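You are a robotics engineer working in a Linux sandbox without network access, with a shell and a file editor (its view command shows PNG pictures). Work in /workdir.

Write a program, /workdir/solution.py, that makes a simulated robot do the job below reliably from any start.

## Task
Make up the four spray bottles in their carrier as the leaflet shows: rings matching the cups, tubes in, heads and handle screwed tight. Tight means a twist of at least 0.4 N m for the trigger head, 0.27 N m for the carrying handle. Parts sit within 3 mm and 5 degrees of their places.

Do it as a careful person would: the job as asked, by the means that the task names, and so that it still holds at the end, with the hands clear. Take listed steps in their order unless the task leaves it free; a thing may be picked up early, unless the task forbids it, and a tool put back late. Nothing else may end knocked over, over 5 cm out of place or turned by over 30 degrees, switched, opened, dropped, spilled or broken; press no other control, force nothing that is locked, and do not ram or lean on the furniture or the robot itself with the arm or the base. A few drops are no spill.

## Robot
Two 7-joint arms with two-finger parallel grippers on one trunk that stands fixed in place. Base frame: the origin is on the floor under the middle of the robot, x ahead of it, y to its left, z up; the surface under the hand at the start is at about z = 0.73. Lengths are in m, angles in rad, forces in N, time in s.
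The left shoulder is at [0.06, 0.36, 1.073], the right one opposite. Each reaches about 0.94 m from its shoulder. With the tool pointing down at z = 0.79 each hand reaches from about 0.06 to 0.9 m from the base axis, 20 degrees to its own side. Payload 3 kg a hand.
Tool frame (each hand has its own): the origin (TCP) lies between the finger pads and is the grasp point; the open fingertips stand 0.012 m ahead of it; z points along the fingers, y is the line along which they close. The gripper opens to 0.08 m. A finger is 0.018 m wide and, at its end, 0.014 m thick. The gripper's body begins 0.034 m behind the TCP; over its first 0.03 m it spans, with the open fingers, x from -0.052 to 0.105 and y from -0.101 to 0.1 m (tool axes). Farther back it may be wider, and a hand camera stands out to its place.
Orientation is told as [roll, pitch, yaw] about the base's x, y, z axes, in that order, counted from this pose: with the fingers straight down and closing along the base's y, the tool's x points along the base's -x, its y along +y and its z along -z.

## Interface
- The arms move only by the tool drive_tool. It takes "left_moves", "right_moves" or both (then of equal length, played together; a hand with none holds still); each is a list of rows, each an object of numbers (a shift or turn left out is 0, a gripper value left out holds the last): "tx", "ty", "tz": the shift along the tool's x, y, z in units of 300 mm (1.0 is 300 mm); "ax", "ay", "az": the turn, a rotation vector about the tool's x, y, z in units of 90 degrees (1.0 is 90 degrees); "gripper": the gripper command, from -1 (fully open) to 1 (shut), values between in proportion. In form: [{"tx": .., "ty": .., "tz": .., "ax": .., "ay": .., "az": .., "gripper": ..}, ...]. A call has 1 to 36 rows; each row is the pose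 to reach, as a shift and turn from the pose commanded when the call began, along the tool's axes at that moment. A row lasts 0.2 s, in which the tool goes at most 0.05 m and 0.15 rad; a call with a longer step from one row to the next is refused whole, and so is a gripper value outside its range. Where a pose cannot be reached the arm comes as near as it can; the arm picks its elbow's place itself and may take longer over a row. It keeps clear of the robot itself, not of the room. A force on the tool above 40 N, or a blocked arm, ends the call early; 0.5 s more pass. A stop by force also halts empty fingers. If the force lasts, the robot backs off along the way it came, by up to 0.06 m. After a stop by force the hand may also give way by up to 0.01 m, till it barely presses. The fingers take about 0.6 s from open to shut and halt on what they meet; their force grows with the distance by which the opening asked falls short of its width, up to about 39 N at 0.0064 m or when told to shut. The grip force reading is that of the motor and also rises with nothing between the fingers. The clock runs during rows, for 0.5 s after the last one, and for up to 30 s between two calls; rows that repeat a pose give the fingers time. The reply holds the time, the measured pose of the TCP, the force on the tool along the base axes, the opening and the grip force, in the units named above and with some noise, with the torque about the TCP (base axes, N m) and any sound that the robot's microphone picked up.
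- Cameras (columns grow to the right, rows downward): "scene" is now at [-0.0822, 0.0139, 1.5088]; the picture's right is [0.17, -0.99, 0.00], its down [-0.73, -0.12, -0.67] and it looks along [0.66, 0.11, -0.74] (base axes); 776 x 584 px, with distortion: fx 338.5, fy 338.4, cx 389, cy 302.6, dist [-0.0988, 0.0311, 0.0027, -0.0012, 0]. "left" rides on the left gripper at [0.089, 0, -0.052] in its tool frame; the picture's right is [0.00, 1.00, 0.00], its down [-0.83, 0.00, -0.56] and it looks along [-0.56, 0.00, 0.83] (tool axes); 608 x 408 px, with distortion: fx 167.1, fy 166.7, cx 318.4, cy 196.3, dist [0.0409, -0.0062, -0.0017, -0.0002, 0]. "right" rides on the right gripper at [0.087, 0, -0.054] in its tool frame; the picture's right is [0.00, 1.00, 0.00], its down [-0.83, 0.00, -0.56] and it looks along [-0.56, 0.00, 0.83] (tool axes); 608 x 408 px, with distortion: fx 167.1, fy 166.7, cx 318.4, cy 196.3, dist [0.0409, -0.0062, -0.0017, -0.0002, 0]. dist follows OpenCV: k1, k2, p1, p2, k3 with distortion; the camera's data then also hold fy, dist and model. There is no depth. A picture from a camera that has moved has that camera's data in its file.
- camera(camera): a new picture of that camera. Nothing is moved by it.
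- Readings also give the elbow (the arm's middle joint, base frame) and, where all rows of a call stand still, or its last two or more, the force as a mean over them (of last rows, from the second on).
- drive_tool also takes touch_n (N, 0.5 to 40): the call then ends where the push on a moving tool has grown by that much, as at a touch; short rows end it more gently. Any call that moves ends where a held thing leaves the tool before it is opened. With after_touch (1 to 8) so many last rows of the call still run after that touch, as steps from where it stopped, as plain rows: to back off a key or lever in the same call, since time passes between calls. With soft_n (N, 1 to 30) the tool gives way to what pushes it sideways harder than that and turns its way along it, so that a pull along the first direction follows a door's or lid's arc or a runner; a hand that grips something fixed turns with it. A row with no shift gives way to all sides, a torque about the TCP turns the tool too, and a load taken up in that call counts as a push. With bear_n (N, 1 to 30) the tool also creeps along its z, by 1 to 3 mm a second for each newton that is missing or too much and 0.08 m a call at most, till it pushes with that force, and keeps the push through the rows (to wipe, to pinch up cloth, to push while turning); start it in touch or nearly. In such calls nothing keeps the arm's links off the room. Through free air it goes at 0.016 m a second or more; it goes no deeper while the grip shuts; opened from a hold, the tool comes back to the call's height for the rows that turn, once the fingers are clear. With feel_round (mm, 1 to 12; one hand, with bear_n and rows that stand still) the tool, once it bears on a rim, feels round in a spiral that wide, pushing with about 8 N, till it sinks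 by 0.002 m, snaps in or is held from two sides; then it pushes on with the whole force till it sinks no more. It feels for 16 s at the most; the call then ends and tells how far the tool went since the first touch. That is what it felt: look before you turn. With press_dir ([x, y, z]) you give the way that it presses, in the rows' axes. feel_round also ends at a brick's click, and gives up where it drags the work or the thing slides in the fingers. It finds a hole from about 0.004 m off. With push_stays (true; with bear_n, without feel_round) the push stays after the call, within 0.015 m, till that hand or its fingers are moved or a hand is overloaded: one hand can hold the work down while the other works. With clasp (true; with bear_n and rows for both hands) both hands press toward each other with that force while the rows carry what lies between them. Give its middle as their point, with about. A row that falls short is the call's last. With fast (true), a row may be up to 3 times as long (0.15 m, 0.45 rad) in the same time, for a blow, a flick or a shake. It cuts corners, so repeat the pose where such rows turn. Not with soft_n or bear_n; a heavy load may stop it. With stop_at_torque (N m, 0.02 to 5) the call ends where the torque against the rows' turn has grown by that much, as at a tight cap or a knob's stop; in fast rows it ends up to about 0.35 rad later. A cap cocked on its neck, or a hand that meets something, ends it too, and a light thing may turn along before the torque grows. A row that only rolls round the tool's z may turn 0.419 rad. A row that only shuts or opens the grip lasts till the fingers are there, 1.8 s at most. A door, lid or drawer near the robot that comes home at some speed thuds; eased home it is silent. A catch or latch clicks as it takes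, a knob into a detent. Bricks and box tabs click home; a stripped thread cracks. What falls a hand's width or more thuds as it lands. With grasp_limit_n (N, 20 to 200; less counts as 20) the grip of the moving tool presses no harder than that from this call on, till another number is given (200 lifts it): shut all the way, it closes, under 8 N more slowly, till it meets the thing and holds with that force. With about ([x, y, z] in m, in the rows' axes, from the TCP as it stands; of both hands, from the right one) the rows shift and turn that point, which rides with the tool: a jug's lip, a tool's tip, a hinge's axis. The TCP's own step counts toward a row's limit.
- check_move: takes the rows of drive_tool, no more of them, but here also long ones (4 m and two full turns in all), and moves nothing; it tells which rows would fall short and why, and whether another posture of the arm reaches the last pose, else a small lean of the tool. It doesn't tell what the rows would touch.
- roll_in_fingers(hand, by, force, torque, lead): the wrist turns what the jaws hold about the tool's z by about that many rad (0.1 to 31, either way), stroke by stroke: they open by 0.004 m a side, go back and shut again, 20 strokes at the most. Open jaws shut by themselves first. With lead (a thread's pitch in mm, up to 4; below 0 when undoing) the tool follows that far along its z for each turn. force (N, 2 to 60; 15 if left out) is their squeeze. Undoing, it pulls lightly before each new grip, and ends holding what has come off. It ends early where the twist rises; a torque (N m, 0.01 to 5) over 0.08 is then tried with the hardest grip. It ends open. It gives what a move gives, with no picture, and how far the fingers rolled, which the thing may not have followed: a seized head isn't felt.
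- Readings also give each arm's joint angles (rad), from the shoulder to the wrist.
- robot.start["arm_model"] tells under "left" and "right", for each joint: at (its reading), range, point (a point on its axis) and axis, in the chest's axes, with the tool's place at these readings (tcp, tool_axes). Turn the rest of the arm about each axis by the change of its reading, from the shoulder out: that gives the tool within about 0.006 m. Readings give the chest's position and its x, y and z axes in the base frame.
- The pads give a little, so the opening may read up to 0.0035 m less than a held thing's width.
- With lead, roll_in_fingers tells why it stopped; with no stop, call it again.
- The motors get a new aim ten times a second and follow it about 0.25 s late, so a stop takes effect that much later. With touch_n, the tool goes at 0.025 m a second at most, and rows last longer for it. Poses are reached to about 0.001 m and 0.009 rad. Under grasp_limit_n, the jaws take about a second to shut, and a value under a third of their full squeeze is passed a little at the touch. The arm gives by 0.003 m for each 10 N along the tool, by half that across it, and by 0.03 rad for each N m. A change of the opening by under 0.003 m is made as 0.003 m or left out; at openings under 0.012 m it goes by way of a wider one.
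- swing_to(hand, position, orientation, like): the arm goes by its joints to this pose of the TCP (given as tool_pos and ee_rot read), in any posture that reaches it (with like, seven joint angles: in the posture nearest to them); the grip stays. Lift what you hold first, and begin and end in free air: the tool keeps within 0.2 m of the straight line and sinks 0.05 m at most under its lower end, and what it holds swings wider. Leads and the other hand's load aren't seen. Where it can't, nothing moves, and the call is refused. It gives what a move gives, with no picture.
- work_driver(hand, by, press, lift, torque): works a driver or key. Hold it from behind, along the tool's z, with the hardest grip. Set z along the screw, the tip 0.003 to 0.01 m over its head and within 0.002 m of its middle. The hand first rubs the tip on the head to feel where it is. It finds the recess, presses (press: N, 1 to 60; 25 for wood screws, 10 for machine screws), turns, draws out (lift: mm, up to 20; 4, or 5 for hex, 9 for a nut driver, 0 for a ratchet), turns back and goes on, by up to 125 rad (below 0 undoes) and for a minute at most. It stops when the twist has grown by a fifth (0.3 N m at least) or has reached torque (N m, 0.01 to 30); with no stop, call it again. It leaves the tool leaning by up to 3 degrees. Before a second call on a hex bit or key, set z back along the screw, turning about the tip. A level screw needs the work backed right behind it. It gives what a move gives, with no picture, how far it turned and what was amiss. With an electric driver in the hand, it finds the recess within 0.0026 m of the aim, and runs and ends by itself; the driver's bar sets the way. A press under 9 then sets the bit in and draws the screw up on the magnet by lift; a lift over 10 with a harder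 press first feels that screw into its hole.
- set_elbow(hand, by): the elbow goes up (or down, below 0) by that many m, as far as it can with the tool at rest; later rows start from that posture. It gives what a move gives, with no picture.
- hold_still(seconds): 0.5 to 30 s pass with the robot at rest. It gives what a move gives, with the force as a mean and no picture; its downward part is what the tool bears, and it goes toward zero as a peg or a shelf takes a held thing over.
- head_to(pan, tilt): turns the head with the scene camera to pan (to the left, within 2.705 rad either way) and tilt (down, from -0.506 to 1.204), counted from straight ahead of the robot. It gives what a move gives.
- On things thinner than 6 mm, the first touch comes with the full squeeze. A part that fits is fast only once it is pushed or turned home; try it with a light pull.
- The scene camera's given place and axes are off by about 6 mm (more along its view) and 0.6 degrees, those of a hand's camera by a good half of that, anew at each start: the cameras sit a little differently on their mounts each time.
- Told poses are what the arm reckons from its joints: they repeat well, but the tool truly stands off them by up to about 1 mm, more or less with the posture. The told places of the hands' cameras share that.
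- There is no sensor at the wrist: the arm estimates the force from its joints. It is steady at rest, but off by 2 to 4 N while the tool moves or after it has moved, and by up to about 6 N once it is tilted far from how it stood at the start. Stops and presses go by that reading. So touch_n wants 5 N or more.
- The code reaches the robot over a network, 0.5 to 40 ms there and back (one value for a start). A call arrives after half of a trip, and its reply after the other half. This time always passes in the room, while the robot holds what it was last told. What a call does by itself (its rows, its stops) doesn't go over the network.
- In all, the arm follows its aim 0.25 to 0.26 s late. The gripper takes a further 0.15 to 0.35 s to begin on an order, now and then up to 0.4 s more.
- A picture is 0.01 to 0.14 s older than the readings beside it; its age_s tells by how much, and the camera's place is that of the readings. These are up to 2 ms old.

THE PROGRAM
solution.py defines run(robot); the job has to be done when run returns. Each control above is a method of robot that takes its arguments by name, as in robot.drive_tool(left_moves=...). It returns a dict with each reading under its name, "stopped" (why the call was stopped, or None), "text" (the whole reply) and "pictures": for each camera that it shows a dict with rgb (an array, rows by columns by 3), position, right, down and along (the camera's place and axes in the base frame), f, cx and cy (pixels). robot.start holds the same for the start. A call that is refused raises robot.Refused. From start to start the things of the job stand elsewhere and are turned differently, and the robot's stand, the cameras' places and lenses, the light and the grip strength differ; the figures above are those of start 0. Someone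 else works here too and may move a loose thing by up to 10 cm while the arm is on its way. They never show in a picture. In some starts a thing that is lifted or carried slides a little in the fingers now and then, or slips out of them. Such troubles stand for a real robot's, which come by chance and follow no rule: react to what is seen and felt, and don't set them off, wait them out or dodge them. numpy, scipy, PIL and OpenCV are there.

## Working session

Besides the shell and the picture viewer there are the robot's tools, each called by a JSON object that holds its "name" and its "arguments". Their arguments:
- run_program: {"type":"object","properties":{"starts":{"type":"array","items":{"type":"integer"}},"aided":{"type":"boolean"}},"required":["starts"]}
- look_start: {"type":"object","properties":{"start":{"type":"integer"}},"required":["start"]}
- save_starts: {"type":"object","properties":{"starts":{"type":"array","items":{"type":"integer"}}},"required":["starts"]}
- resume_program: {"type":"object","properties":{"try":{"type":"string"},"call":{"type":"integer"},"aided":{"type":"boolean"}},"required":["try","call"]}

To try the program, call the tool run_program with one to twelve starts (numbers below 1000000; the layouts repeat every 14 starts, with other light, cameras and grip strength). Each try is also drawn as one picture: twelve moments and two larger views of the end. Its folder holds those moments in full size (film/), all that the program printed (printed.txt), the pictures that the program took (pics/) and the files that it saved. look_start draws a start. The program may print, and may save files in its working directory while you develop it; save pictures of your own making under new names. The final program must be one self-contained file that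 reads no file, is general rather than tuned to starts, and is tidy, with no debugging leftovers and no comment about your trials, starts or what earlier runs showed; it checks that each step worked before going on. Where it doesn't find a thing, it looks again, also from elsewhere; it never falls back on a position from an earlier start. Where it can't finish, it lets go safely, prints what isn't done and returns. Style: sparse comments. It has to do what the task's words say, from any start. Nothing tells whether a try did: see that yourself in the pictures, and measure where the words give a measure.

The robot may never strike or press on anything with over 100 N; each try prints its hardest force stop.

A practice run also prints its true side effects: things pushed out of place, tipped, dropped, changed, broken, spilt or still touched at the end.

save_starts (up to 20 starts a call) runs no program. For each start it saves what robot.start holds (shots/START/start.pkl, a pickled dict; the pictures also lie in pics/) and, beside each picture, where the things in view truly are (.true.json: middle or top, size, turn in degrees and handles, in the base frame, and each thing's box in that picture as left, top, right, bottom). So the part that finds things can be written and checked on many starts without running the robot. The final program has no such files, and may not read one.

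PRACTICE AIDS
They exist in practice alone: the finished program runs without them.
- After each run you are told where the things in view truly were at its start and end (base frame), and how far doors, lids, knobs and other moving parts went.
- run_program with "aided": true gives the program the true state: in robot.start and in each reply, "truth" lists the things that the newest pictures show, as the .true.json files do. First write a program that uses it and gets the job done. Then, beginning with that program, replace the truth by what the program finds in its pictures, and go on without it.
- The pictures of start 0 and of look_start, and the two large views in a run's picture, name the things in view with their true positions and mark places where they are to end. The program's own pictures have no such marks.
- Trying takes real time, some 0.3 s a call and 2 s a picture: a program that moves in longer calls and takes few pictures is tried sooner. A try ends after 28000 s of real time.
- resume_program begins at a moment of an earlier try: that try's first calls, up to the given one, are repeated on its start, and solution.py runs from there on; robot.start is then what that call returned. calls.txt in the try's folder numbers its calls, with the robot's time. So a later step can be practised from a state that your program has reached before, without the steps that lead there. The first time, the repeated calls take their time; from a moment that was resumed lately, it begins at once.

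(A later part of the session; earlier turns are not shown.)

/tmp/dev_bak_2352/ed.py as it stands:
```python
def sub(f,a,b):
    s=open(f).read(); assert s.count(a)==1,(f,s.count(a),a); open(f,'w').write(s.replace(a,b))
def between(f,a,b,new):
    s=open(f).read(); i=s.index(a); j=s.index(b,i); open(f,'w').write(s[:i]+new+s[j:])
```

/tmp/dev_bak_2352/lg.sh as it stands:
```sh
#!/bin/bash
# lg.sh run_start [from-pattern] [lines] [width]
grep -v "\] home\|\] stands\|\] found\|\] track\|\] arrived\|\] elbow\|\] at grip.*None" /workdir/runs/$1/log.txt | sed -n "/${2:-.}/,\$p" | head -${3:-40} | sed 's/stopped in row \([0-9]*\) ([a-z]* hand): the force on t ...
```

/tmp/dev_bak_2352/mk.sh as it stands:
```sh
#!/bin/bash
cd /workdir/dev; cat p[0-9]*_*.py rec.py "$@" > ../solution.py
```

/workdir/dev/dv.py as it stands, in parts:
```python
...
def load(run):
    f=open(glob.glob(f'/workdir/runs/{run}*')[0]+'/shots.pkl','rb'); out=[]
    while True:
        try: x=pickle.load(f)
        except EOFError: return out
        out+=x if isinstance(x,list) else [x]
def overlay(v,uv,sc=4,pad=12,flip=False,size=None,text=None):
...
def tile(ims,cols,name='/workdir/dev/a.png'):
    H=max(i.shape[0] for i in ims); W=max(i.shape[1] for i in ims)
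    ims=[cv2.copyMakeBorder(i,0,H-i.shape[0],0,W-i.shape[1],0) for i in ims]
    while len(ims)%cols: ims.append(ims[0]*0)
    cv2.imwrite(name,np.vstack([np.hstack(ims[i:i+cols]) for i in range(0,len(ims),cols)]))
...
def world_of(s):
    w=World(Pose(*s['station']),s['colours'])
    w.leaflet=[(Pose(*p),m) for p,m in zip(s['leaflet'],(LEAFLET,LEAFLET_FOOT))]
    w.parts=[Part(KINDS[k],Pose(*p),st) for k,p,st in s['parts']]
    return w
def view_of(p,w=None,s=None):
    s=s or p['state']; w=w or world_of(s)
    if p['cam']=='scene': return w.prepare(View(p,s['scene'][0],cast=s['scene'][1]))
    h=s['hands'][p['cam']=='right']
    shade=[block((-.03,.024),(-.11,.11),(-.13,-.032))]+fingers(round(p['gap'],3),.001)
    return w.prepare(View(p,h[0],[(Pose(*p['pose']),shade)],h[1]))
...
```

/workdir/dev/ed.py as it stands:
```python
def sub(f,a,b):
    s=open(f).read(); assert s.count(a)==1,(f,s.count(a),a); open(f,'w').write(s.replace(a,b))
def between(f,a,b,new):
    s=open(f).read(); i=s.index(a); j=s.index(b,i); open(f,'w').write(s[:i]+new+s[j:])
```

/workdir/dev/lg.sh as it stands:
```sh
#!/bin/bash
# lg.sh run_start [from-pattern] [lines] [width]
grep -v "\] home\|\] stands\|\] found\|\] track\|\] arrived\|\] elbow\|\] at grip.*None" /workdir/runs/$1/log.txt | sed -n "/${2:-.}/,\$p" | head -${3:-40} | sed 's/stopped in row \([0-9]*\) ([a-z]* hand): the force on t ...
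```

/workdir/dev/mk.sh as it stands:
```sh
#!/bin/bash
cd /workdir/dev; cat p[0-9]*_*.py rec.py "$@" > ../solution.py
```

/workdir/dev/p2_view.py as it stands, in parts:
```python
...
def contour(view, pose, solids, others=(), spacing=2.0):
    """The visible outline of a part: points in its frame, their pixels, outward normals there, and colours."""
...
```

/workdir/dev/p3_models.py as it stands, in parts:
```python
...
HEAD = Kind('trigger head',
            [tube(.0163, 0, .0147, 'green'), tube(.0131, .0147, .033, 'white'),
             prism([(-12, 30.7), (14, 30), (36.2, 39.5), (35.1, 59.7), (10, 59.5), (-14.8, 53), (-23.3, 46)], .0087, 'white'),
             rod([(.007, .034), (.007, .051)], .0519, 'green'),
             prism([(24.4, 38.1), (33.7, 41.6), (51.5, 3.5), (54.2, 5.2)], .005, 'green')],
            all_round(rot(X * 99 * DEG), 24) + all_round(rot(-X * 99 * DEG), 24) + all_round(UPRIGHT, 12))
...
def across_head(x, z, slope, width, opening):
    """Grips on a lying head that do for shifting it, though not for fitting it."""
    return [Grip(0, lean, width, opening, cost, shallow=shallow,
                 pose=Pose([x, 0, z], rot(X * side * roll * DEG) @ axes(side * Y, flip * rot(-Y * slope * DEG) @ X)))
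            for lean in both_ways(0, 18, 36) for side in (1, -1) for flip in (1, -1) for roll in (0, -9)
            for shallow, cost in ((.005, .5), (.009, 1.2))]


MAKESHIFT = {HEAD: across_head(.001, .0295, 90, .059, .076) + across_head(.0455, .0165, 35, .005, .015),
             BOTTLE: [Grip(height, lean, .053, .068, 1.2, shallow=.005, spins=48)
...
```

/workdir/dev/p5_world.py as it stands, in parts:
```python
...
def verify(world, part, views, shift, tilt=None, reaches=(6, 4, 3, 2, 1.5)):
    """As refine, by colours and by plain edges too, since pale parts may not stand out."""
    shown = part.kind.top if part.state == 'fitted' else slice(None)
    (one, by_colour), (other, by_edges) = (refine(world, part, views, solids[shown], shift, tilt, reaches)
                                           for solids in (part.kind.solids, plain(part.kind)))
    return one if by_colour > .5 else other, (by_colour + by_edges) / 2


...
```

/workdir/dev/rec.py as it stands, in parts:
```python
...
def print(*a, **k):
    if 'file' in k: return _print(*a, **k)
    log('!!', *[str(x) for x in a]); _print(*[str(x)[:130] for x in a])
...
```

```bash
cd /workdir; grep -v "route\|arrived\|home" runs/032_start100/log.txt | cut -c1-150 | head -30; cd dev; ./mk.sh x0.py
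```

```text
[321 p22 t461] stands bottle fitted [ 0.0004  0.0012 -0.0005] 0.2679
[321 p22 t461] stands red ring fitted [-0.001  -0.0003  0.0016] 0.8058
[321 p22 t461] stands green ring fitted [-0.0007  0.0005  0.0016] 0.7013
[321 p22 t461] stands blue ring fitted [-0.0009 -0.0004  0.0013] 0.7946
[321 p22 t461] found trigger head loose [ 0.4882 -0.2629  0.755 ] [ 0.914   0.3785 -0.146 ] 0.675 0.8784
[321 p22 t461] found trigger head loose [ 0.5386 -0.4     0.7458] [-0.9118 -0.392  -0.1222] 0.6758 0.7761
[321 p22 t461] found trigger head loose [0.4556 0.0345 0.7549] [-0.0395 -0.9986 -0.035 ] 0.5259 0.6975
[321 p22 t461] found trigger head loose [ 0.5469 -0.0992  0.7553] [-0.5751 -0.8047 -0.1473] 0.5639 0.6296
[321 p22 t461] found yellow ring loose [ 0.5353 -0.0839  0.7473] [0.0123 0.0056 0.9999] 0.3246 0.129
[321 p22 t461] found bottle loose [0.9454 0.4997 0.7563] [-0.9562 -0.2916  0.0239] 0.3044 0.0909
[321 p22 t461] found yellow ring stray [0.5371 0.0039 0.8756] [ 0.0082  0.0041 -1.    ] 0.8221 0.812
[321 p22 t461] found bottle stray [0.5376 0.0029 0.8224] [-0.0031  0.0034  1.    ] 1.5658 0.7763
[332 p25 t497] inspect yellow ring stray [0.5375 0.0038 0.8758] [ 0.0113 -0.0136 -0.9998] 3 0.7011
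[344 p28 t511] inspect bottle stray [0.538  0.0034 0.8243] [-0.0106  0.0029  0.9999] 3 0.631
[344 p28 t511] adopt bottle [0.538  0.0034 0.8243]
[344 p28 t511] adopt yellow ring [0.5375 0.0038 0.8758]
[344 p28 t511] === step 10 fit dip tube 0 cpu 30 wall 371
[344 p28 t511] pick dip tube right [ 0.68   -0.1446  0.8189] 0 0.01 0.0126 1.0
[347 p29 t514] confirm dip tube [ 0.6808 -0.1445  0.8188] [ 0.0007  0.0001 -0.0002] [ 0.1764  0.328  -0.6487] 0.6
[347 p29 t514] room 0.0245 [ 0.197  0.45   0.155  1.751 -0.077  0.951 -0.661] [ 0.3332  0.5319  0.0001  1.7836  0.0031  0.8307 -0.7152]
[349 p29 t518] at grip dip tube [ 0.0002 -0.0002 -0.0003] None
[350 p29 t519] gap 0.0099 0.01
[355 p30 t525] hold dip tube [-0.0008  0.0004  0.001 ] [-0.0937  0.3613  0.0938] 0.9737
[355 p30 t525] marks [-0.0005  0.0007  0.    ] 0.7377
[359 p30 t537] insert -0.0001 [ 0.0006  0.0014 -0.0001] [-0.3 -2.9  0.5] stopped in row 6 (right hand): the force on the tool changed by as much as wa
[362 p31 t540] confirm dip tube [0.643  0.1078 0.8358] [-0.0001 -0.0022  0.    ] [ 0.0436 -0.014   0.2917] 0.7875
[362 p31 t540] === step 11 fit dip tube 1 cpu 31 wall 398
[362 p31 t540] end cpu 31 wall 398
```

{"name": "run_program", "arguments": {"starts": [99,104,108,109,110]}}

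```text
start 99: the program ran to its end; ended at 1906 s after 1067 calls; force stops 0; side effects: none; picture: runs/033_start99/film.png
truly, at the start (base frame, m): clear bottle middle [0.44, 0.414, 0.816], turned 85.0 degrees; red neck ring middle [0.425, 0.107, 0.747], turned -72.0 degrees; dip tube middle [0.731, -0.143, 0.818], turned -90.0 degrees; clear bottle middle [0.562, 0.35, 0.816], turned -83.0 degrees; blue neck ring middle [0.486, 0.301, 0.747], turned 41.0 degrees; dip tube middle [0.73, -0.197, 0.818], turned -90.0 degrees; clear bottle middle [0.723, 0.197, 0.816], turned 59.0 degrees; yellow neck ring middle [0.547, 0.458, 0.747], turned 74.0 degrees; dip tube middle [0.729, -0.251, 0.818], turned -90.0 degrees; clear bottle middle [0.739, 0.379, 0.816], turned -169.0 degrees; green neck ring middle [0.598, 0.233, 0.747], turned 32.0 degrees; dip tube middle [0.73, -0.307, 0.818], turned -90.0 degrees; trigger head middle [0.501, -0.055, 0.754], turned -7.0 degrees; trigger head middle [0.612, -0.097, 0.754], turned -79.0 degrees; trigger head middle [0.498, -0.379, 0.75], turned 72.0 degrees; trigger head middle [0.513, -0.122, 0.754], turned -7.0 degrees
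truly, at the end (base frame, m): clear bottle middle [0.588, 0.002, 0.822], turned 78.0 degrees; red neck ring middle [0.587, 0.108, 0.874], turned 167.0 degrees; dip tube middle [0.696, 0.107, 0.836], turned -111.0 degrees; clear bottle middle [0.695, 0.107, 0.822], turned -161.0 degrees; blue neck ring middle [0.695, 0.108, 0.874], turned -35.0 degrees; dip tube middle [0.586, 0.107, 0.836], turned 173.0 degrees; clear bottle middle [0.691, 0.003, 0.822], turned -42.0 degrees; yellow neck ring middle [0.588, 0.002, 0.874], turned 81.0 degrees; dip tube middle [0.691, 0.003, 0.836], turned -170.0 degrees; clear bottle middle [0.587, 0.107, 0.822], turned 99.0 degrees; green neck ring middle [0.69, 0.003, 0.874], turned -51.0 degrees; dip tube middle [0.588, 0.002, 0.836], turned -39.0 degrees; trigger head middle [0.695, 0.123, 0.915], turned -90.0 degrees; trigger head middle [0.587, -0.014, 0.915], turned 89.0 degrees; trigger head middle [0.587, 0.123, 0.915], turned -91.0 degrees; trigger head middle [0.691, -0.012, 0.915], turned 90.0 degrees
fit: trigger head at the yellow cup: the fingers did not close on the trigger head as expected
fit: trigger head at the yellow cup: the fingers did not close on the trigger head as expected
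fit: trigger head at the yellow cup: the fingers did not close on the trigger head as expected
done

start 104: the program ran to its end; ended at 1744 s after 949 calls; force stops 0; side effects: none; picture: runs/033_start104/film.png
truly, at the start (base frame, m): clear bottle middle [0.521, 0.597, 0.757], turned 177.0 degrees; red neck ring middle [0.38, 0.413, 0.747], turned -47.0 degrees; dip tube middle [0.681, -0.143, 0.818], turned -90.0 degrees; clear bottle middle [0.55, 0.383, 0.816], turned -74.0 degrees; blue neck ring middle [0.465, 0.394, 0.747], turned -40.0 degrees; dip tube middle [0.68, -0.197, 0.818], turned -90.0 degrees; clear bottle middle [0.663, 0.216, 0.816], turned 136.0 degrees; yellow neck ring middle [0.425, 0.124, 0.747], turned -163.0 degrees; dip tube middle [0.68, -0.252, 0.818], turned -90.0 degrees; clear bottle middle [0.675, 0.376, 0.816], turned -104.0 degrees; green neck ring middle [0.435, 0.048, 0.747], turned 93.0 degrees; dip tube middle [0.68, -0.307, 0.818], turned -90.0 degrees; trigger head middle [0.599, -0.288, 0.755], turned 57.0 degrees; trigger head middle [0.512, -0.344, 0.754], turned 96.0 degrees; trigger head middle [0.615, -0.395, 0.75], turned 48.0 degrees; trigger head middle [0.408, -0.207, 0.754], turned 97.0 degrees
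truly, at the end (base frame, m): clear bottle middle [0.537, 0.108, 0.822], turned -51.0 degrees; red neck ring middle [0.538, 0.109, 0.874], turned 141.0 degrees; dip tube middle [0.538, 0.108, 0.836], turned -174.0 degrees; clear bottle middle [0.641, 0.106, 0.822], turned -175.0 degrees; blue neck ring middle [0.642, 0.106, 0.874], turned -154.0 degrees; dip tube middle [0.538, 0.002, 0.836], turned -101.0 degrees; clear bottle middle [0.64, 0.002, 0.822], turned 71.0 degrees; yellow neck ring middle [0.537, 0.003, 0.874], turned 114.0 degrees; dip tube middle [0.641, 0.106, 0.836], turned -99.0 degrees; clear bottle middle [0.537, 0.002, 0.822], turned -70.0 degrees; green neck ring middle [0.64, 0.001, 0.874], turned 72.0 degrees; dip tube middle [0.639, 0.002, 0.836], turned -126.0 degrees; trigger head middle [0.537, 0.123, 0.915], turned -90.0 degrees; trigger head middle [0.64, -0.014, 0.915], turned 90.0 degrees; trigger head middle [0.537, -0.014, 0.915], turned 90.0 degrees; trigger head middle [0.641, 0.122, 0.915], turned -90.0 degrees
done

start 108: the program ran to its end; ended at 1641 s after 881 calls; force stops 0; side effects: none; picture: runs/033_start108/film.png
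truly, at the start (base frame, m): clear bottle middle [0.6, 0.497, 0.757], turned 0.0 degrees; red neck ring middle [0.612, 0.308, 0.747], turned 178.0 degrees; dip tube middle [0.731, -0.243, 0.818], turned -90.0 degrees; clear bottle middle [0.43, 0.299, 0.816], turned -152.0 degrees; blue neck ring middle [0.589, 0.183, 0.747], turned -141.0 degrees; dip tube middle [0.73, -0.297, 0.818], turned -90.0 degrees; clear bottle middle [0.675, 0.16, 0.816], turned -90.0 degrees; yellow neck ring middle [0.505, 0.398, 0.743], turned 114.0 degrees; dip tube middle [0.729, -0.351, 0.818], turned -90.0 degrees; clear bottle middle [0.788, 0.336, 0.805], turned -89.0 degrees; green neck ring middle [0.471, -0.028, 0.747], turned -103.0 degrees; dip tube middle [0.73, -0.408, 0.818], turned -90.0 degrees; trigger head middle [0.584, -0.499, 0.749], turned -124.0 degrees; trigger head middle [0.548, -0.348, 0.754], turned -132.0 degrees; trigger head middle [0.431, -0.1, 0.754], turned -163.0 degrees; trigger head middle [0.48, -0.187, 0.754], turned 67.0 degrees
truly, at the end (base frame, m): clear bottle middle [0.587, 0.01, 0.822], turned 36.0 degrees; red neck ring middle [0.587, 0.01, 0.874], turned 123.0 degrees; clear bottle middle [0.692, 0.009, 0.822], turned 135.0 degrees; blue neck ring middle [0.691, 0.009, 0.874], turned 75.0 degrees; dip tube middle [0.693, -0.097, 0.836], turned -144.0 degrees; clear bottle middle [0.693, -0.097, 0.822], turned 178.0 degrees; yellow neck ring middle [0.587, -0.094, 0.874], turned 88.0 degrees; dip tube middle [0.588, 0.011, 0.836], turned -143.0 degrees; clear bottle middle [0.587, -0.094, 0.822], turned -98.0 degrees; green neck ring middle [0.693, -0.097, 0.874], turned -125.0 degrees; dip tube middle [0.587, -0.094, 0.836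], turned -89.0 degrees; trigger head middle [0.588, 0.026, 0.915], turned -91.0 degrees; trigger head middle [0.586, -0.11, 0.915], turned 90.0 degrees; trigger head middle [0.692, 0.024, 0.915], turned -90.0 degrees; trigger head middle [0.693, -0.113, 0.915], turned 90.0 degrees; carrying handle middle [0.64, -0.044, 0.884], turned -76.0 degrees
done

start 109: the program ran to its end; ended at 1654 s after 880 calls; force stops 0; side effects: none; picture: runs/033_start109/film.png
truly, at the start (base frame, m): clear bottle middle [0.508, 0.155, 0.816], turned -76.0 degrees; red neck ring middle [0.637, 0.255, 0.747], turned -110.0 degrees; dip tube middle [0.731, -0.243, 0.818], turned -90.0 degrees; clear bottle middle [0.506, 0.49, 0.757], turned -176.0 degrees; blue neck ring middle [0.429, -0.134, 0.747], turned 104.0 degrees; dip tube middle [0.73, -0.297, 0.818], turned -90.0 degrees; clear bottle middle [0.686, 0.137, 0.816], turned 57.0 degrees; yellow neck ring middle [0.494, 0.239, 0.747], turned 92.0 degrees; dip tube middle [0.729, -0.351, 0.818], turned -90.0 degrees; clear bottle middle [0.71, 0.245, 0.816], turned -90.0 degrees; green neck ring middle [0.415, 0.214, 0.745], turned 87.0 degrees; dip tube middle [0.73, -0.408, 0.818], turned -90.0 degrees; trigger head middle [0.626, -0.42, 0.756], turned -88.0 degrees; trigger head middle [0.457, -0.252, 0.754], turned -21.0 degrees; trigger head middle [0.664, -0.237, 0.754], turned 101.0 degrees; trigger head middle [0.464, -0.375, 0.754], turned 35.0 degrees
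truly, at the end (base frame, m): clear bottle middle [0.692, 0.005, 0.822], turned -109.0 degrees; red neck ring middle [0.586, 0.009, 0.874], turned 63.0 degrees; dip tube middle [0.691, 0.004, 0.836], turned -114.0 degrees; clear bottle middle [0.586, 0.008, 0.822], turned 51.0 degrees; blue neck ring middle [0.692, 0.005, 0.874], turned 96.0 degrees; dip tube middle [0.693, -0.099, 0.836], turned -157.0 degrees; clear bottle middle [0.693, -0.099, 0.822], turned -37.0 degrees; yellow neck ring middle [0.584, -0.095, 0.874], turned 54.0 degrees; dip tube middle [0.586, 0.008, 0.836], turned -158.0 degrees; clear bottle middle [0.585, -0.096, 0.822], turned 112.0 degrees; green neck ring middle [0.694, -0.099, 0.874], turned -140.0 degrees; dip tube middle [0.585, -0.095, 0.836], turned -84.0 degrees; trigger head middle [0.586, 0.024, 0.915], turned -90.0 degrees; trigger head middle [0.692, 0.021, 0.915], turned -90.0 degrees; trigger head middle [0.585, -0.111, 0.915], turned 90.0 degrees; trigger head middle [0.693, -0.114, 0.915], turned 90.0 degrees
done

start 110: the program ran to its end; ended at 1641 s after 855 calls; force stops 0; side effects: none; picture: runs/033_start110/film.png
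truly, at the start (base frame, m): clear bottle middle [0.547, 0.271, 0.816], turned 140.0 degrees; red neck ring middle [0.421, 0.252, 0.747], turned -170.0 degrees; dip tube middle [0.681, -0.293, 0.818], turned -90.0 degrees; clear bottle middle [0.373, 0.426, 0.757], turned 1.0 degrees; blue neck ring middle [0.366, -0.028, 0.746], turned 76.0 degrees; dip tube middle [0.68, -0.347, 0.818], turned -90.0 degrees; clear bottle middle [0.66, 0.09, 0.816], turned -90.0 degrees; yellow neck ring middle [0.359, 0.175, 0.744], turned 30.0 degrees; dip tube middle [0.68, -0.402, 0.818], turned -90.0 degrees; clear bottle middle [0.804, 0.174, 0.757], turned -95.0 degrees; green neck ring middle [0.439, -0.001, 0.747], turned 138.0 degrees; dip tube middle [0.68, -0.458, 0.818], turned -90.0 degrees; trigger head middle [0.399, -0.166, 0.754], turned 135.0 degrees; trigger head middle [0.552, -0.489, 0.754], turned -44.0 degrees; trigger head middle [0.573, -0.284, 0.755], turned 112.0 degrees; trigger head middle [0.396, -0.299, 0.754], turned -9.0 degrees
truly, at the end (base frame, m): clear bottle middle [0.642, -0.042, 0.822], turned 164.0 degrees; red neck ring middle [0.537, -0.043, 0.874], turned 64.0 degrees; clear bottle middle [0.538, -0.146, 0.822], turned -126.0 degrees; blue neck ring middle [0.642, -0.043, 0.874], turned 117.0 degrees; dip tube middle [0.641, -0.042, 0.836], turned -113.0 degrees; clear bottle middle [0.642, -0.149, 0.822], turned 175.0 degrees; yellow neck ring middle [0.539, -0.146, 0.874], turned 48.0 degrees; dip tube middle [0.538, -0.043, 0.836], turned -164.0 degrees; clear bottle middle [0.538, -0.043, 0.822], turned 109.0 degrees; green neck ring middle [0.643, -0.149, 0.874], turned 15.0 degrees; dip tube middle [0.538, -0.146, 0.836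], turned -71.0 degrees; trigger head middle [0.642, -0.026, 0.915], turned -90.0 degrees; trigger head middle [0.538, -0.028, 0.915], turned -90.0 degrees; trigger head middle [0.538, -0.162, 0.915], turned 89.0 degrees; trigger head middle [0.642, -0.165, 0.915], turned 90.0 degrees; carrying handle middle [0.59, -0.095, 0.884], turned -76.0 degrees
done
```

```bash
cd /workdir; grep -B8 '!! fit' runs/033_start99/log.txt | grep -v "route\|arrived\|stands" | cut -c1-170; for r in runs/033_*; do echo $r; grep "\] handle" $r/log.txt | tail -3 | cut -c1-110; grep "\] twist" $r/log.txt | awk '{printf "%s ", $6}'; echo; done
```

```text
[624 p76 t1095] === step 24 fit trigger head 3 cpu 62 wall 1754
[624 p76 t1095] shift trigger head [0.4728 0.4041 0.7594]
[628 p77 t1107] confirm trigger head [ 0.6119 -0.0983  0.7551] [ 0.0007 -0.001  -0.0007] [-0.3584 -0.8969  0.6445] 0.8438
[628 p77 t1107] room 0.0013 [ 0.812  0.853  0.012  1.497 -0.754  0.983 -1.045] [ 0.7669  0.951  -0.0014  1.4597 -0.7975  0.9049 -1.0307]
[632 p77 t1113] at grip trigger head [ 0.0005 -0.0002  0.    ] None
[633 p77 t1114] gap 0.0086 0.005
[633 p77 t1114] !! fit: trigger head at the yellow cup: the fingers did not close on the trigger head as expected
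--
[658 p84 t1138] === step 25 fit trigger head 3 cpu 91 wall 1831
[658 p84 t1138] shift trigger head [0.4728 0.4041 0.7594]
[661 p85 t1171] confirm trigger head [ 0.6155 -0.0972  0.7549] [-0.0002 -0.0012 -0.0006] [-0.196  -0.7783  0.832 ] 0.8702
[661 p85 t1171] room 0.0027 [ 0.726  0.874  0.126  1.464 -0.826  1.049 -0.979] [ 0.7646  0.9649 -0.0012  1.4319 -0.7712  0.9323 -1.0061]
[665 p85 t1176] at grip trigger head [-0.0001 -0.     -0.0005] None
[666 p85 t1178] gap 0.0082 0.005
[666 p85 t1178] !! fit: trigger head at the yellow cup: the fingers did not close on the trigger head as expected
--
[691 p92 t1202] === step 26 fit trigger head 3 cpu 118 wall 1922
[691 p92 t1202] shift trigger head [0.4728 0.4041 0.7594]
[694 p93 t1232] confirm trigger head [ 0.6178 -0.0971  0.7549] [ 0.     -0.0017 -0.0007] [2.0688 0.9007 0.0972] 0.6784
[694 p93 t1232] room 0.0014 [ 0.728  0.871  0.155  1.515 -1.04   1.056 -0.791] [ 0.7842  0.9626 -0.0035  1.4671 -0.9747  0.9268 -0.8173]
[697 p93 t1237] at grip trigger head [-0.0003 -0.0008 -0.    ] None
[698 p93 t1238] gap 0.0086 0.005
[698 p93 t1238] !! fit: trigger head at the yellow cup: the fingers did not close on the trigger head as expected
runs/033_start104
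[939 p98 t1732] handle -172.7467 [0.5894 0.055  0.9846] [-0.9  0.2 -1.7] 0.14 0.15 0.021 stop
[941 p98 t1733] handle -174.7466 [0.5893 0.055  0.9845] [-0.3 -0.3  0.6] 0.14 0.73 0.0213 None
[943 p98 t1735] handle -176.7465 [0.5893 0.0551 0.9845] [-0.2 -0.1  0.6] 0.14 0.86 0.0218 None
-0.17 0.4 0.79 0.155 0.7 1.025 -0.245 0.335 0.58 0.56 0.67 0.195 0.81 0.785 0.6 0.635 0.875 1.045 -0.055 0.505 0.725 0.74 -0.005 0.62 0.69 0.845 0.88 0.04 0.53 0.555 0.595 0.45 0.57 0.8 0.755 -0.095 0.81 0.9 
runs/033_start108
[872 p93 t1629] handle -173.7205 [ 0.6395 -0.0441  0.9858] [-0.3  0.7  0.9] 0.01 0.29 0.0213 stop
[874 p93 t1631] handle -175.7202 [ 0.6398 -0.0444  0.9858] [-0.6 -0.7  4. ] 0.01 0.85 0.0213 None
[876 p93 t1632] handle -177.7199 [ 0.6398 -0.0442  0.9858] [-0.8 -0.7  2.8] 0.01 1.03 0.0219 None
0.005 0.39 0.52 0.07 0.63 0.73 0.815 0.9 -0.07 0.57 0.65 0.84 0.905 -0.285 0.275 0.655 0.79 0.72 0.94 -0.01 0.585 0.61 0.735 -0.335 0.425 0.505 0.775 0.775 0.73 -0.02 0.42 0.815 0.475 0.515 0.175 0.38 0.35 0.705 -0.05 0.66 0.905 1.065 
runs/033_start109
[871 p94 t1641] handle -171.7153 [ 0.6398 -0.0451  0.9854] [-0.9 -1.4 -0.3] 0.07 -0.04 0.021 stop
[873 p94 t1643] handle -173.7152 [ 0.6396 -0.045   0.9855] [ 1.2 -2.2  3.2] 0.07 0.78 0.0211 None
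[875 p94 t1645] handle -175.7151 [ 0.6396 -0.0447  0.9855] [ 1.4 -2.1  3.2] 0.07 0.97 0.0216 None
-0.37 0.235 0.42 0.58 0.53 0.77 0.04 0.785 1.04 -0.13 0.455 0.525 0.81 0.81 0.155 0.685 0.535 0.75 0.795 -0.285 0.33 0.59 0.875 0.89 0.03 0.515 0.65 0.675 0.82 0.895 
runs/033_start110
[847 p95 t1631] handle -171.7153 [ 0.5893 -0.0956  0.9854] [ 2.4 -0.3  0.9] -0.23 0.08 0.021 stop
[849 p95 t1633] handle -173.7152 [ 0.5893 -0.0955  0.9854] [ 4.3 -1.2  3.6] -0.23 0.87 0.021 None
[851 p95 t1634] handle -175.715 [ 0.5892 -0.0952  0.9854] [ 4.4 -3.6  3. ] -0.23 1.2 0.0213 None
-0.125 0.37 0.53 0.545 0.685 0.31 0.12 0.59 0.76 0.9 -0.1 0.47 0.635 0.6 0.695 0.975 -0.435 0.055 0.425 0.63 -0.025 0.775 0.84 -0.24 0.405 0.85 1.01 
runs/033_start99
[1057 p121 t1893] handle -159.0423 [0.6393 0.0563 0.9842] [1.9 0.4 1.8] -0.22 0.63 0.0211 None
[1059 p121 t1895] handle -161.0423 [0.6393 0.0564 0.9842] [3.  0.6 2.8] -0.22 0.61 0.0211 None
[1061 p121 t1896] handle -163.0423 [0.6393 0.0563 0.9842] [1.9 1.  1.1] -0.22 0.66 0.0211 None
-0.03 0.5 0.565 -0.31 0.26 0.635 0.54 0.595 0.65 0.725 0.675 0.79 -0.285 0.655 0.745 0.94 -0.155 0.605 0.85 0.84 -0.08 0.42 0.45 0.565 0.6 0.755 0.155 0.82 0.975 -0.195 0.225 0.555 0.655 0.755 -0.28 0.465 0.825 0.85 
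```

View /workdir/runs/033_start99/film.png

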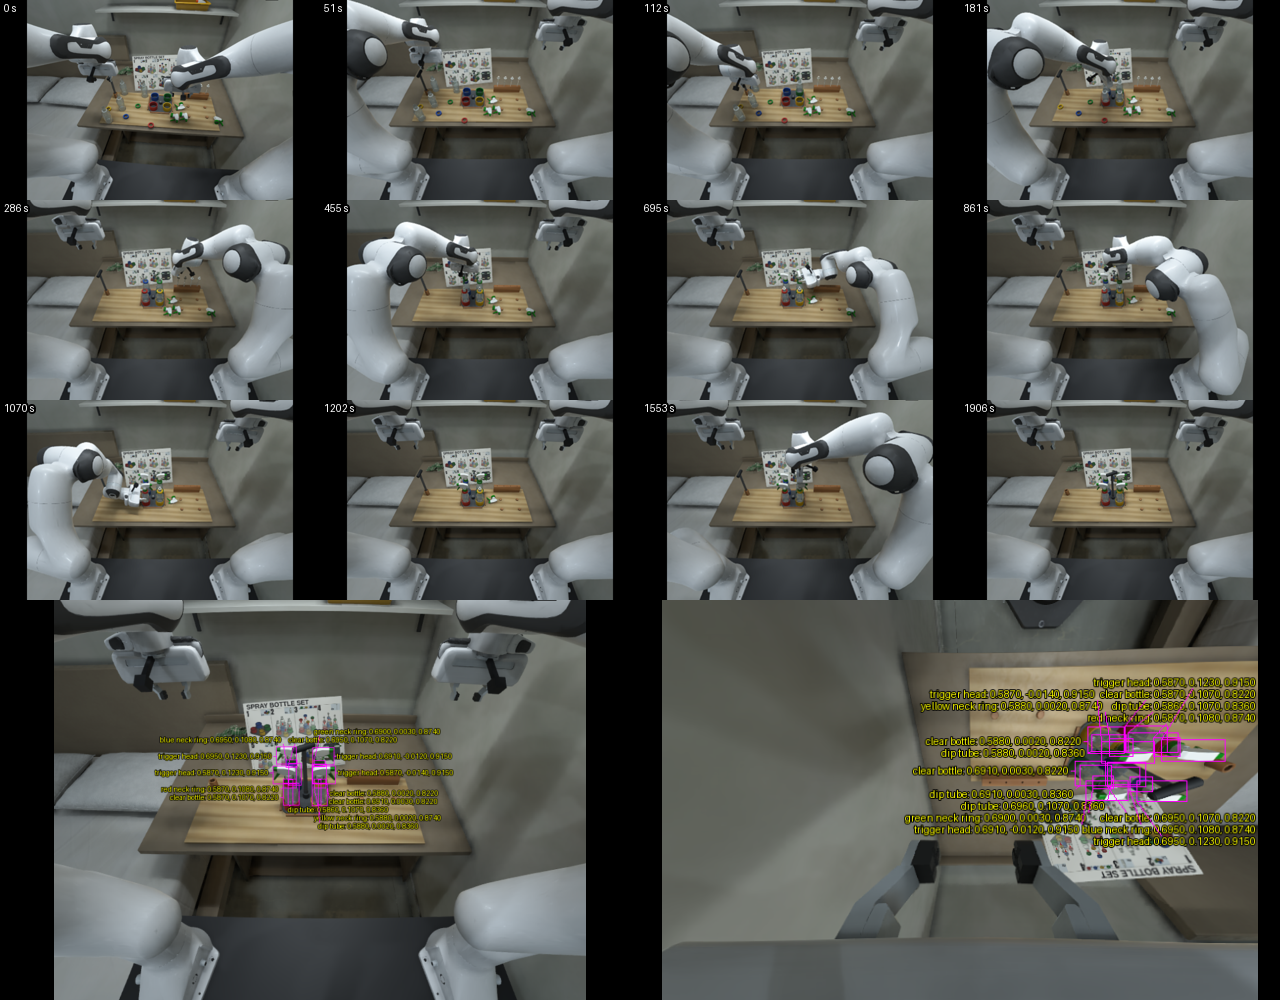

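```bash
cd /workdir; dev/lg.sh 033_start99 "step 27" 40 | grep -v route; cd dev; cat > a1.py <<'E'
from dv import *
S=load('033_start99')
ims=[]
for i in (76,84,92):
    p=S[i]; w=world_of(p['state']); v=view_of(p,w)
    part=[q for q in w.parts if q.kind is HEAD and q.state!='fitted'][0]
    pose,ag=verify(w,part,[v],.004,.03,(10,7,5,3,2,1.5))
    uv=contour(v,pose,HEAD.solids)[1]
    ims.append(overlay(v,uv,size=420,pad=25))
    print(p['pose'][0],p['pose'][1][:,1],p['pose'][1][:,2])
tile(ims,3)
E
python3 a1.py
```

```text
p100 t1262] === step 27 fit trigger head 3 cpu 147 wall 2001
p100 t1262] shift trigger head [.4807 .4077 .7594]
p101 t1300] confirm trigger head [ .6202 -.0972 .7551] [ .0001 -.0013 -.0003] [1.5182 .3031 1.2932] .8423
p101 t1300] room .0024
p101 t1304] gap .0304 .0306
p102 t1316] hold trigger head [-.0012 -.0001 -.0002] [-.6537 .0406 .3821] .7203
p102 t1323] pick trigger head left [.4906 .3759 .7547] -85 .0306 .5987 1.0
p103 t1326] confirm trigger head [.4901 .3762 .7549] [-.0005 .0003 .0002] [-.8927 .2432 -.6023] .9234
p103 t1326] room .0038
p103 t1331] gap .0304 .0306
p104 t1347] hold trigger head [ .0001 . -.0002] [ .4423 .0395 -.2789] .6559
p104 t1347] marks [ .0007 -.0017 -.0005] .5802
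p104 t1356] insert .0007 [-.0003 .0002 .0007] [ 2.5 -1.2 1.9] touch 14
p105 t1359] confirm trigger head [ .5854 -.0153 .921 ] [-.001 -.0015 .0003] [-.1923 -.4193 .2524] .865
p105 t1359] === step 28 run_down trigger head 3 cpu 159 wall 2094
p105 t1359] turn grip right 0 -170.0 150.0
p106 t1374] confirm trigger head [ .5857 -.013 .9217] [. .0024 .0007] [ .0721 .0129 -.201 ] .49
p106 t1374] room .0131
p106 t1378] gap .0175 .0177
p106 t1393] stroke 320.0 .0029 [ 1.5 -1.7 5.1] [-.2 -.01 -.06] .0175
p106 t1413] stroke 640.0 .0053 [-.3 -3.7 7.1] [ .08 .16 -.05] .0175
p106 t1433] stroke 960.0 .0065 [ .5 -2.9 10. ] [-.08 .24 -.1 ] .0175
p106 t1437] === step 29 tighten trigger head 3 cpu 160 wall 2252
p106 t1437] tighten right -68 -90.1905 110.0 0
p106 t1437] turn grip left 0 -150.0 160.0
p107 t1450] confirm trigger head [.5833 .0171 .9151] [-.0001 -.0006 .0004] [ .0471 .1294 -.1428] .6899
p107 t1450] room .0097
p107 t1455] gap .0175 .0177
p107 t1472] gap .0515 .053
[ 0.5934 -0.0911  0.8102] [ 0.7094 -0.7047 -0.0149] [ 0.3887  0.4087 -0.8258]
[ 0.5952 -0.0904  0.8091] [ 0.7429 -0.6694 -0.0041] [ 0.3738  0.4199 -0.827 ]
[ 0.5922 -0.0915  0.8055] [ 0.7195 -0.689   0.0876] [ 0.5062  0.4338 -0.7454]
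```

View /workdir/dev/a.png

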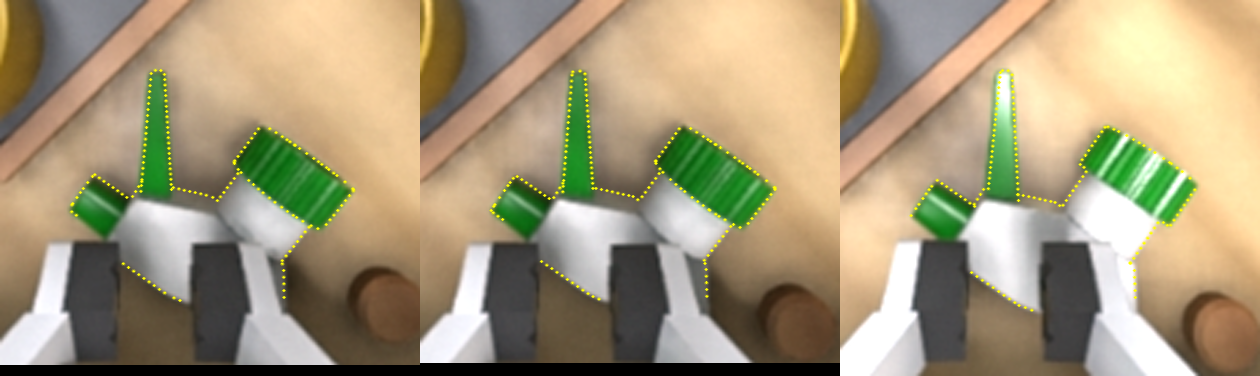

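```bash
cd /workdir/dev; cat > e3.py <<'E'
from ed import *
sub('p3_models.py',"across_head(.0455, .0165, 35, .005, .015)","across_head(.0455, .0165, 35, .0076, .017)")
E
python3 e3.py; cd ..; for r in runs/02[0-9]_* runs/03*; do [ -f $r/log.txt ] && echo "$(basename $r) slips=$(grep -c SLIP $r/log.txt) troubles=$(grep -c '!!' $r/log.txt) $(grep SLIP $r/log.txt | awk '{printf "%s ", $5}') | $(grep '!!' $r/log.txt | tail -1 | cut -d'!' -f3 | cut -c1-50)"; done; cat dev/p[0-9]*_*.py | awk '{l=length($0); if(l>120)a++; if(l>130)b++; if(l>140)c++; if(l>150)d++} END{print a,b,c,d}'; python3 -c "import pyflakes" ; python3 -c "import pycodestyle"; python3 -c "import black"
```

```text
021_start10 slips=1 troubles=14 bottle  |  not done: head at the green cup; head screwed dow
021_start11 slips=0 troubles=11  |  not done: tube at the yellow cup; head at the blu
021_start4 slips=0 troubles=9  |  not done: tube at the yellow cup; head at the blu
021_start7 slips=0 troubles=2  |  not done: everything
021_start8 slips=0 troubles=8  |  not done: bottle in the yellow cup; bottle in the
021_start9 slips=2 troubles=12 bottle green  |  not done: tube at the red cup; tube at the yellow
022_start3 slips=0 troubles=2  |  not done: everything
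022_start8 slips=1 troubles=10 handle  |  not done: fit: handle; screw handle: handle
023_start3 slips=0 troubles=4  |  done
023_start8 slips=0 troubles=1  |  done
024_start0 slips=0 troubles=13  |  done
024_start2 slips=1 troubles=10 bottle  |  not done: fit: bottle at the red cup; fit: blue r
024_start3 slips=1 troubles=11 bottle  |  not done: fit: dip tube at the blue cup; fit: dip
024_start5 slips=1 troubles=9 bottle  |  not done: fit: bottle at the green cup; fit: bott
024_start8 slips=1 troubles=4 red  |  done
024_start9 slips=1 troubles=10 bottle  |  not done: fit: trigger head at the blue cup; run 
025_start30 slips=0 troubles=6  |  done
025_start31 slips=0 troubles=9  |  not done: run down: trigger head at the blue cup;
025_start33 slips=0 troubles=2  |  done
025_start35 slips=1 troubles=11 green  |  not done: tighten: trigger head at the yellow cup
025_start37 slips=3 troubles=4 bottle bottle yellow  |  done
025_start41 slips=1 troubles=3 dip  |  done
026_start0 slips=0 troubles=4  |  tube stray [-0.012 -0.053  0.016] [-0.51  0.86  0
026_start4 slips=0 troubles=4  |  tube stray [ 0.072 -0.18   0.008] [0.15 0.99 0.07
026_start5 slips=0 troubles=4  |  tube stray [ 0.043 -0.273  0.009] [-0.03 -1.    0
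026_start9 slips=0 troubles=4  |  tube stray [-0.035 -0.085  0.023] [-0.76 -0.63 -0
027_start43 slips=2 troubles=10 dip dip  |  fit: dip tube at the yellow cup: the dip tube is 
027_start46 slips=4 troubles=11 dip dip trigger handle  |  done
027_start48 slips=5 troubles=10 bottle dip dip trigger handle  |  done
027_start52 slips=4 troubles=8 dip dip trigger handle  |  done
027_start53 slips=4 troubles=8 dip dip trigger handle  |  done
027_start54 slips=4 troubles=11 dip dip trigger handle  |  done
028_start53 slips=0 troubles=2  |  fit: dip tube at the blue cup: no hand can take o
029_start53 slips=0 troubles=0  | 
030_start101 slips=0 troubles=2  |  done
030_start103 slips=0 troubles=2  |  done
030_start105 slips=4 troubles=6 bottle blue trigger handle  |  done
030_start107 slips=0 troubles=1  |  done
031_start100 slips=1 troubles=14 blue  |  not done: fit: bottle at the yellow cup; fit: yel
031_start102 slips=0 troubles=1  |  done
031_start106 slips=0 troubles=2  |  done
031_start111 slips=1 troubles=5 red  |  done
031_start98 slips=0 troubles=2  |  done
032_start100 slips=0 troubles=0  | 
033_start104 slips=0 troubles=1  |  done
033_start108 slips=0 troubles=1  |  done
033_start109 slips=0 troubles=1  |  done
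033_start110 slips=0 troubles=1  |  done
033_start99 slips=0 troubles=4  |  done
118 47 20 4Traceback (most recent call last):
  File "<string>", line 1, in <module>
    import pyflakes
ModuleNotFoundError: No module named 'pyflakes'
Traceback (most recent call last):
  File "<string>", line 1, in <module>
    import pycodestyle
ModuleNotFoundError: No module named 'pycodestyle'
Traceback (most recent call last):
  File "<string>", line 1, in <module>
    import black
ModuleNotFoundError: No module named 'black'
```

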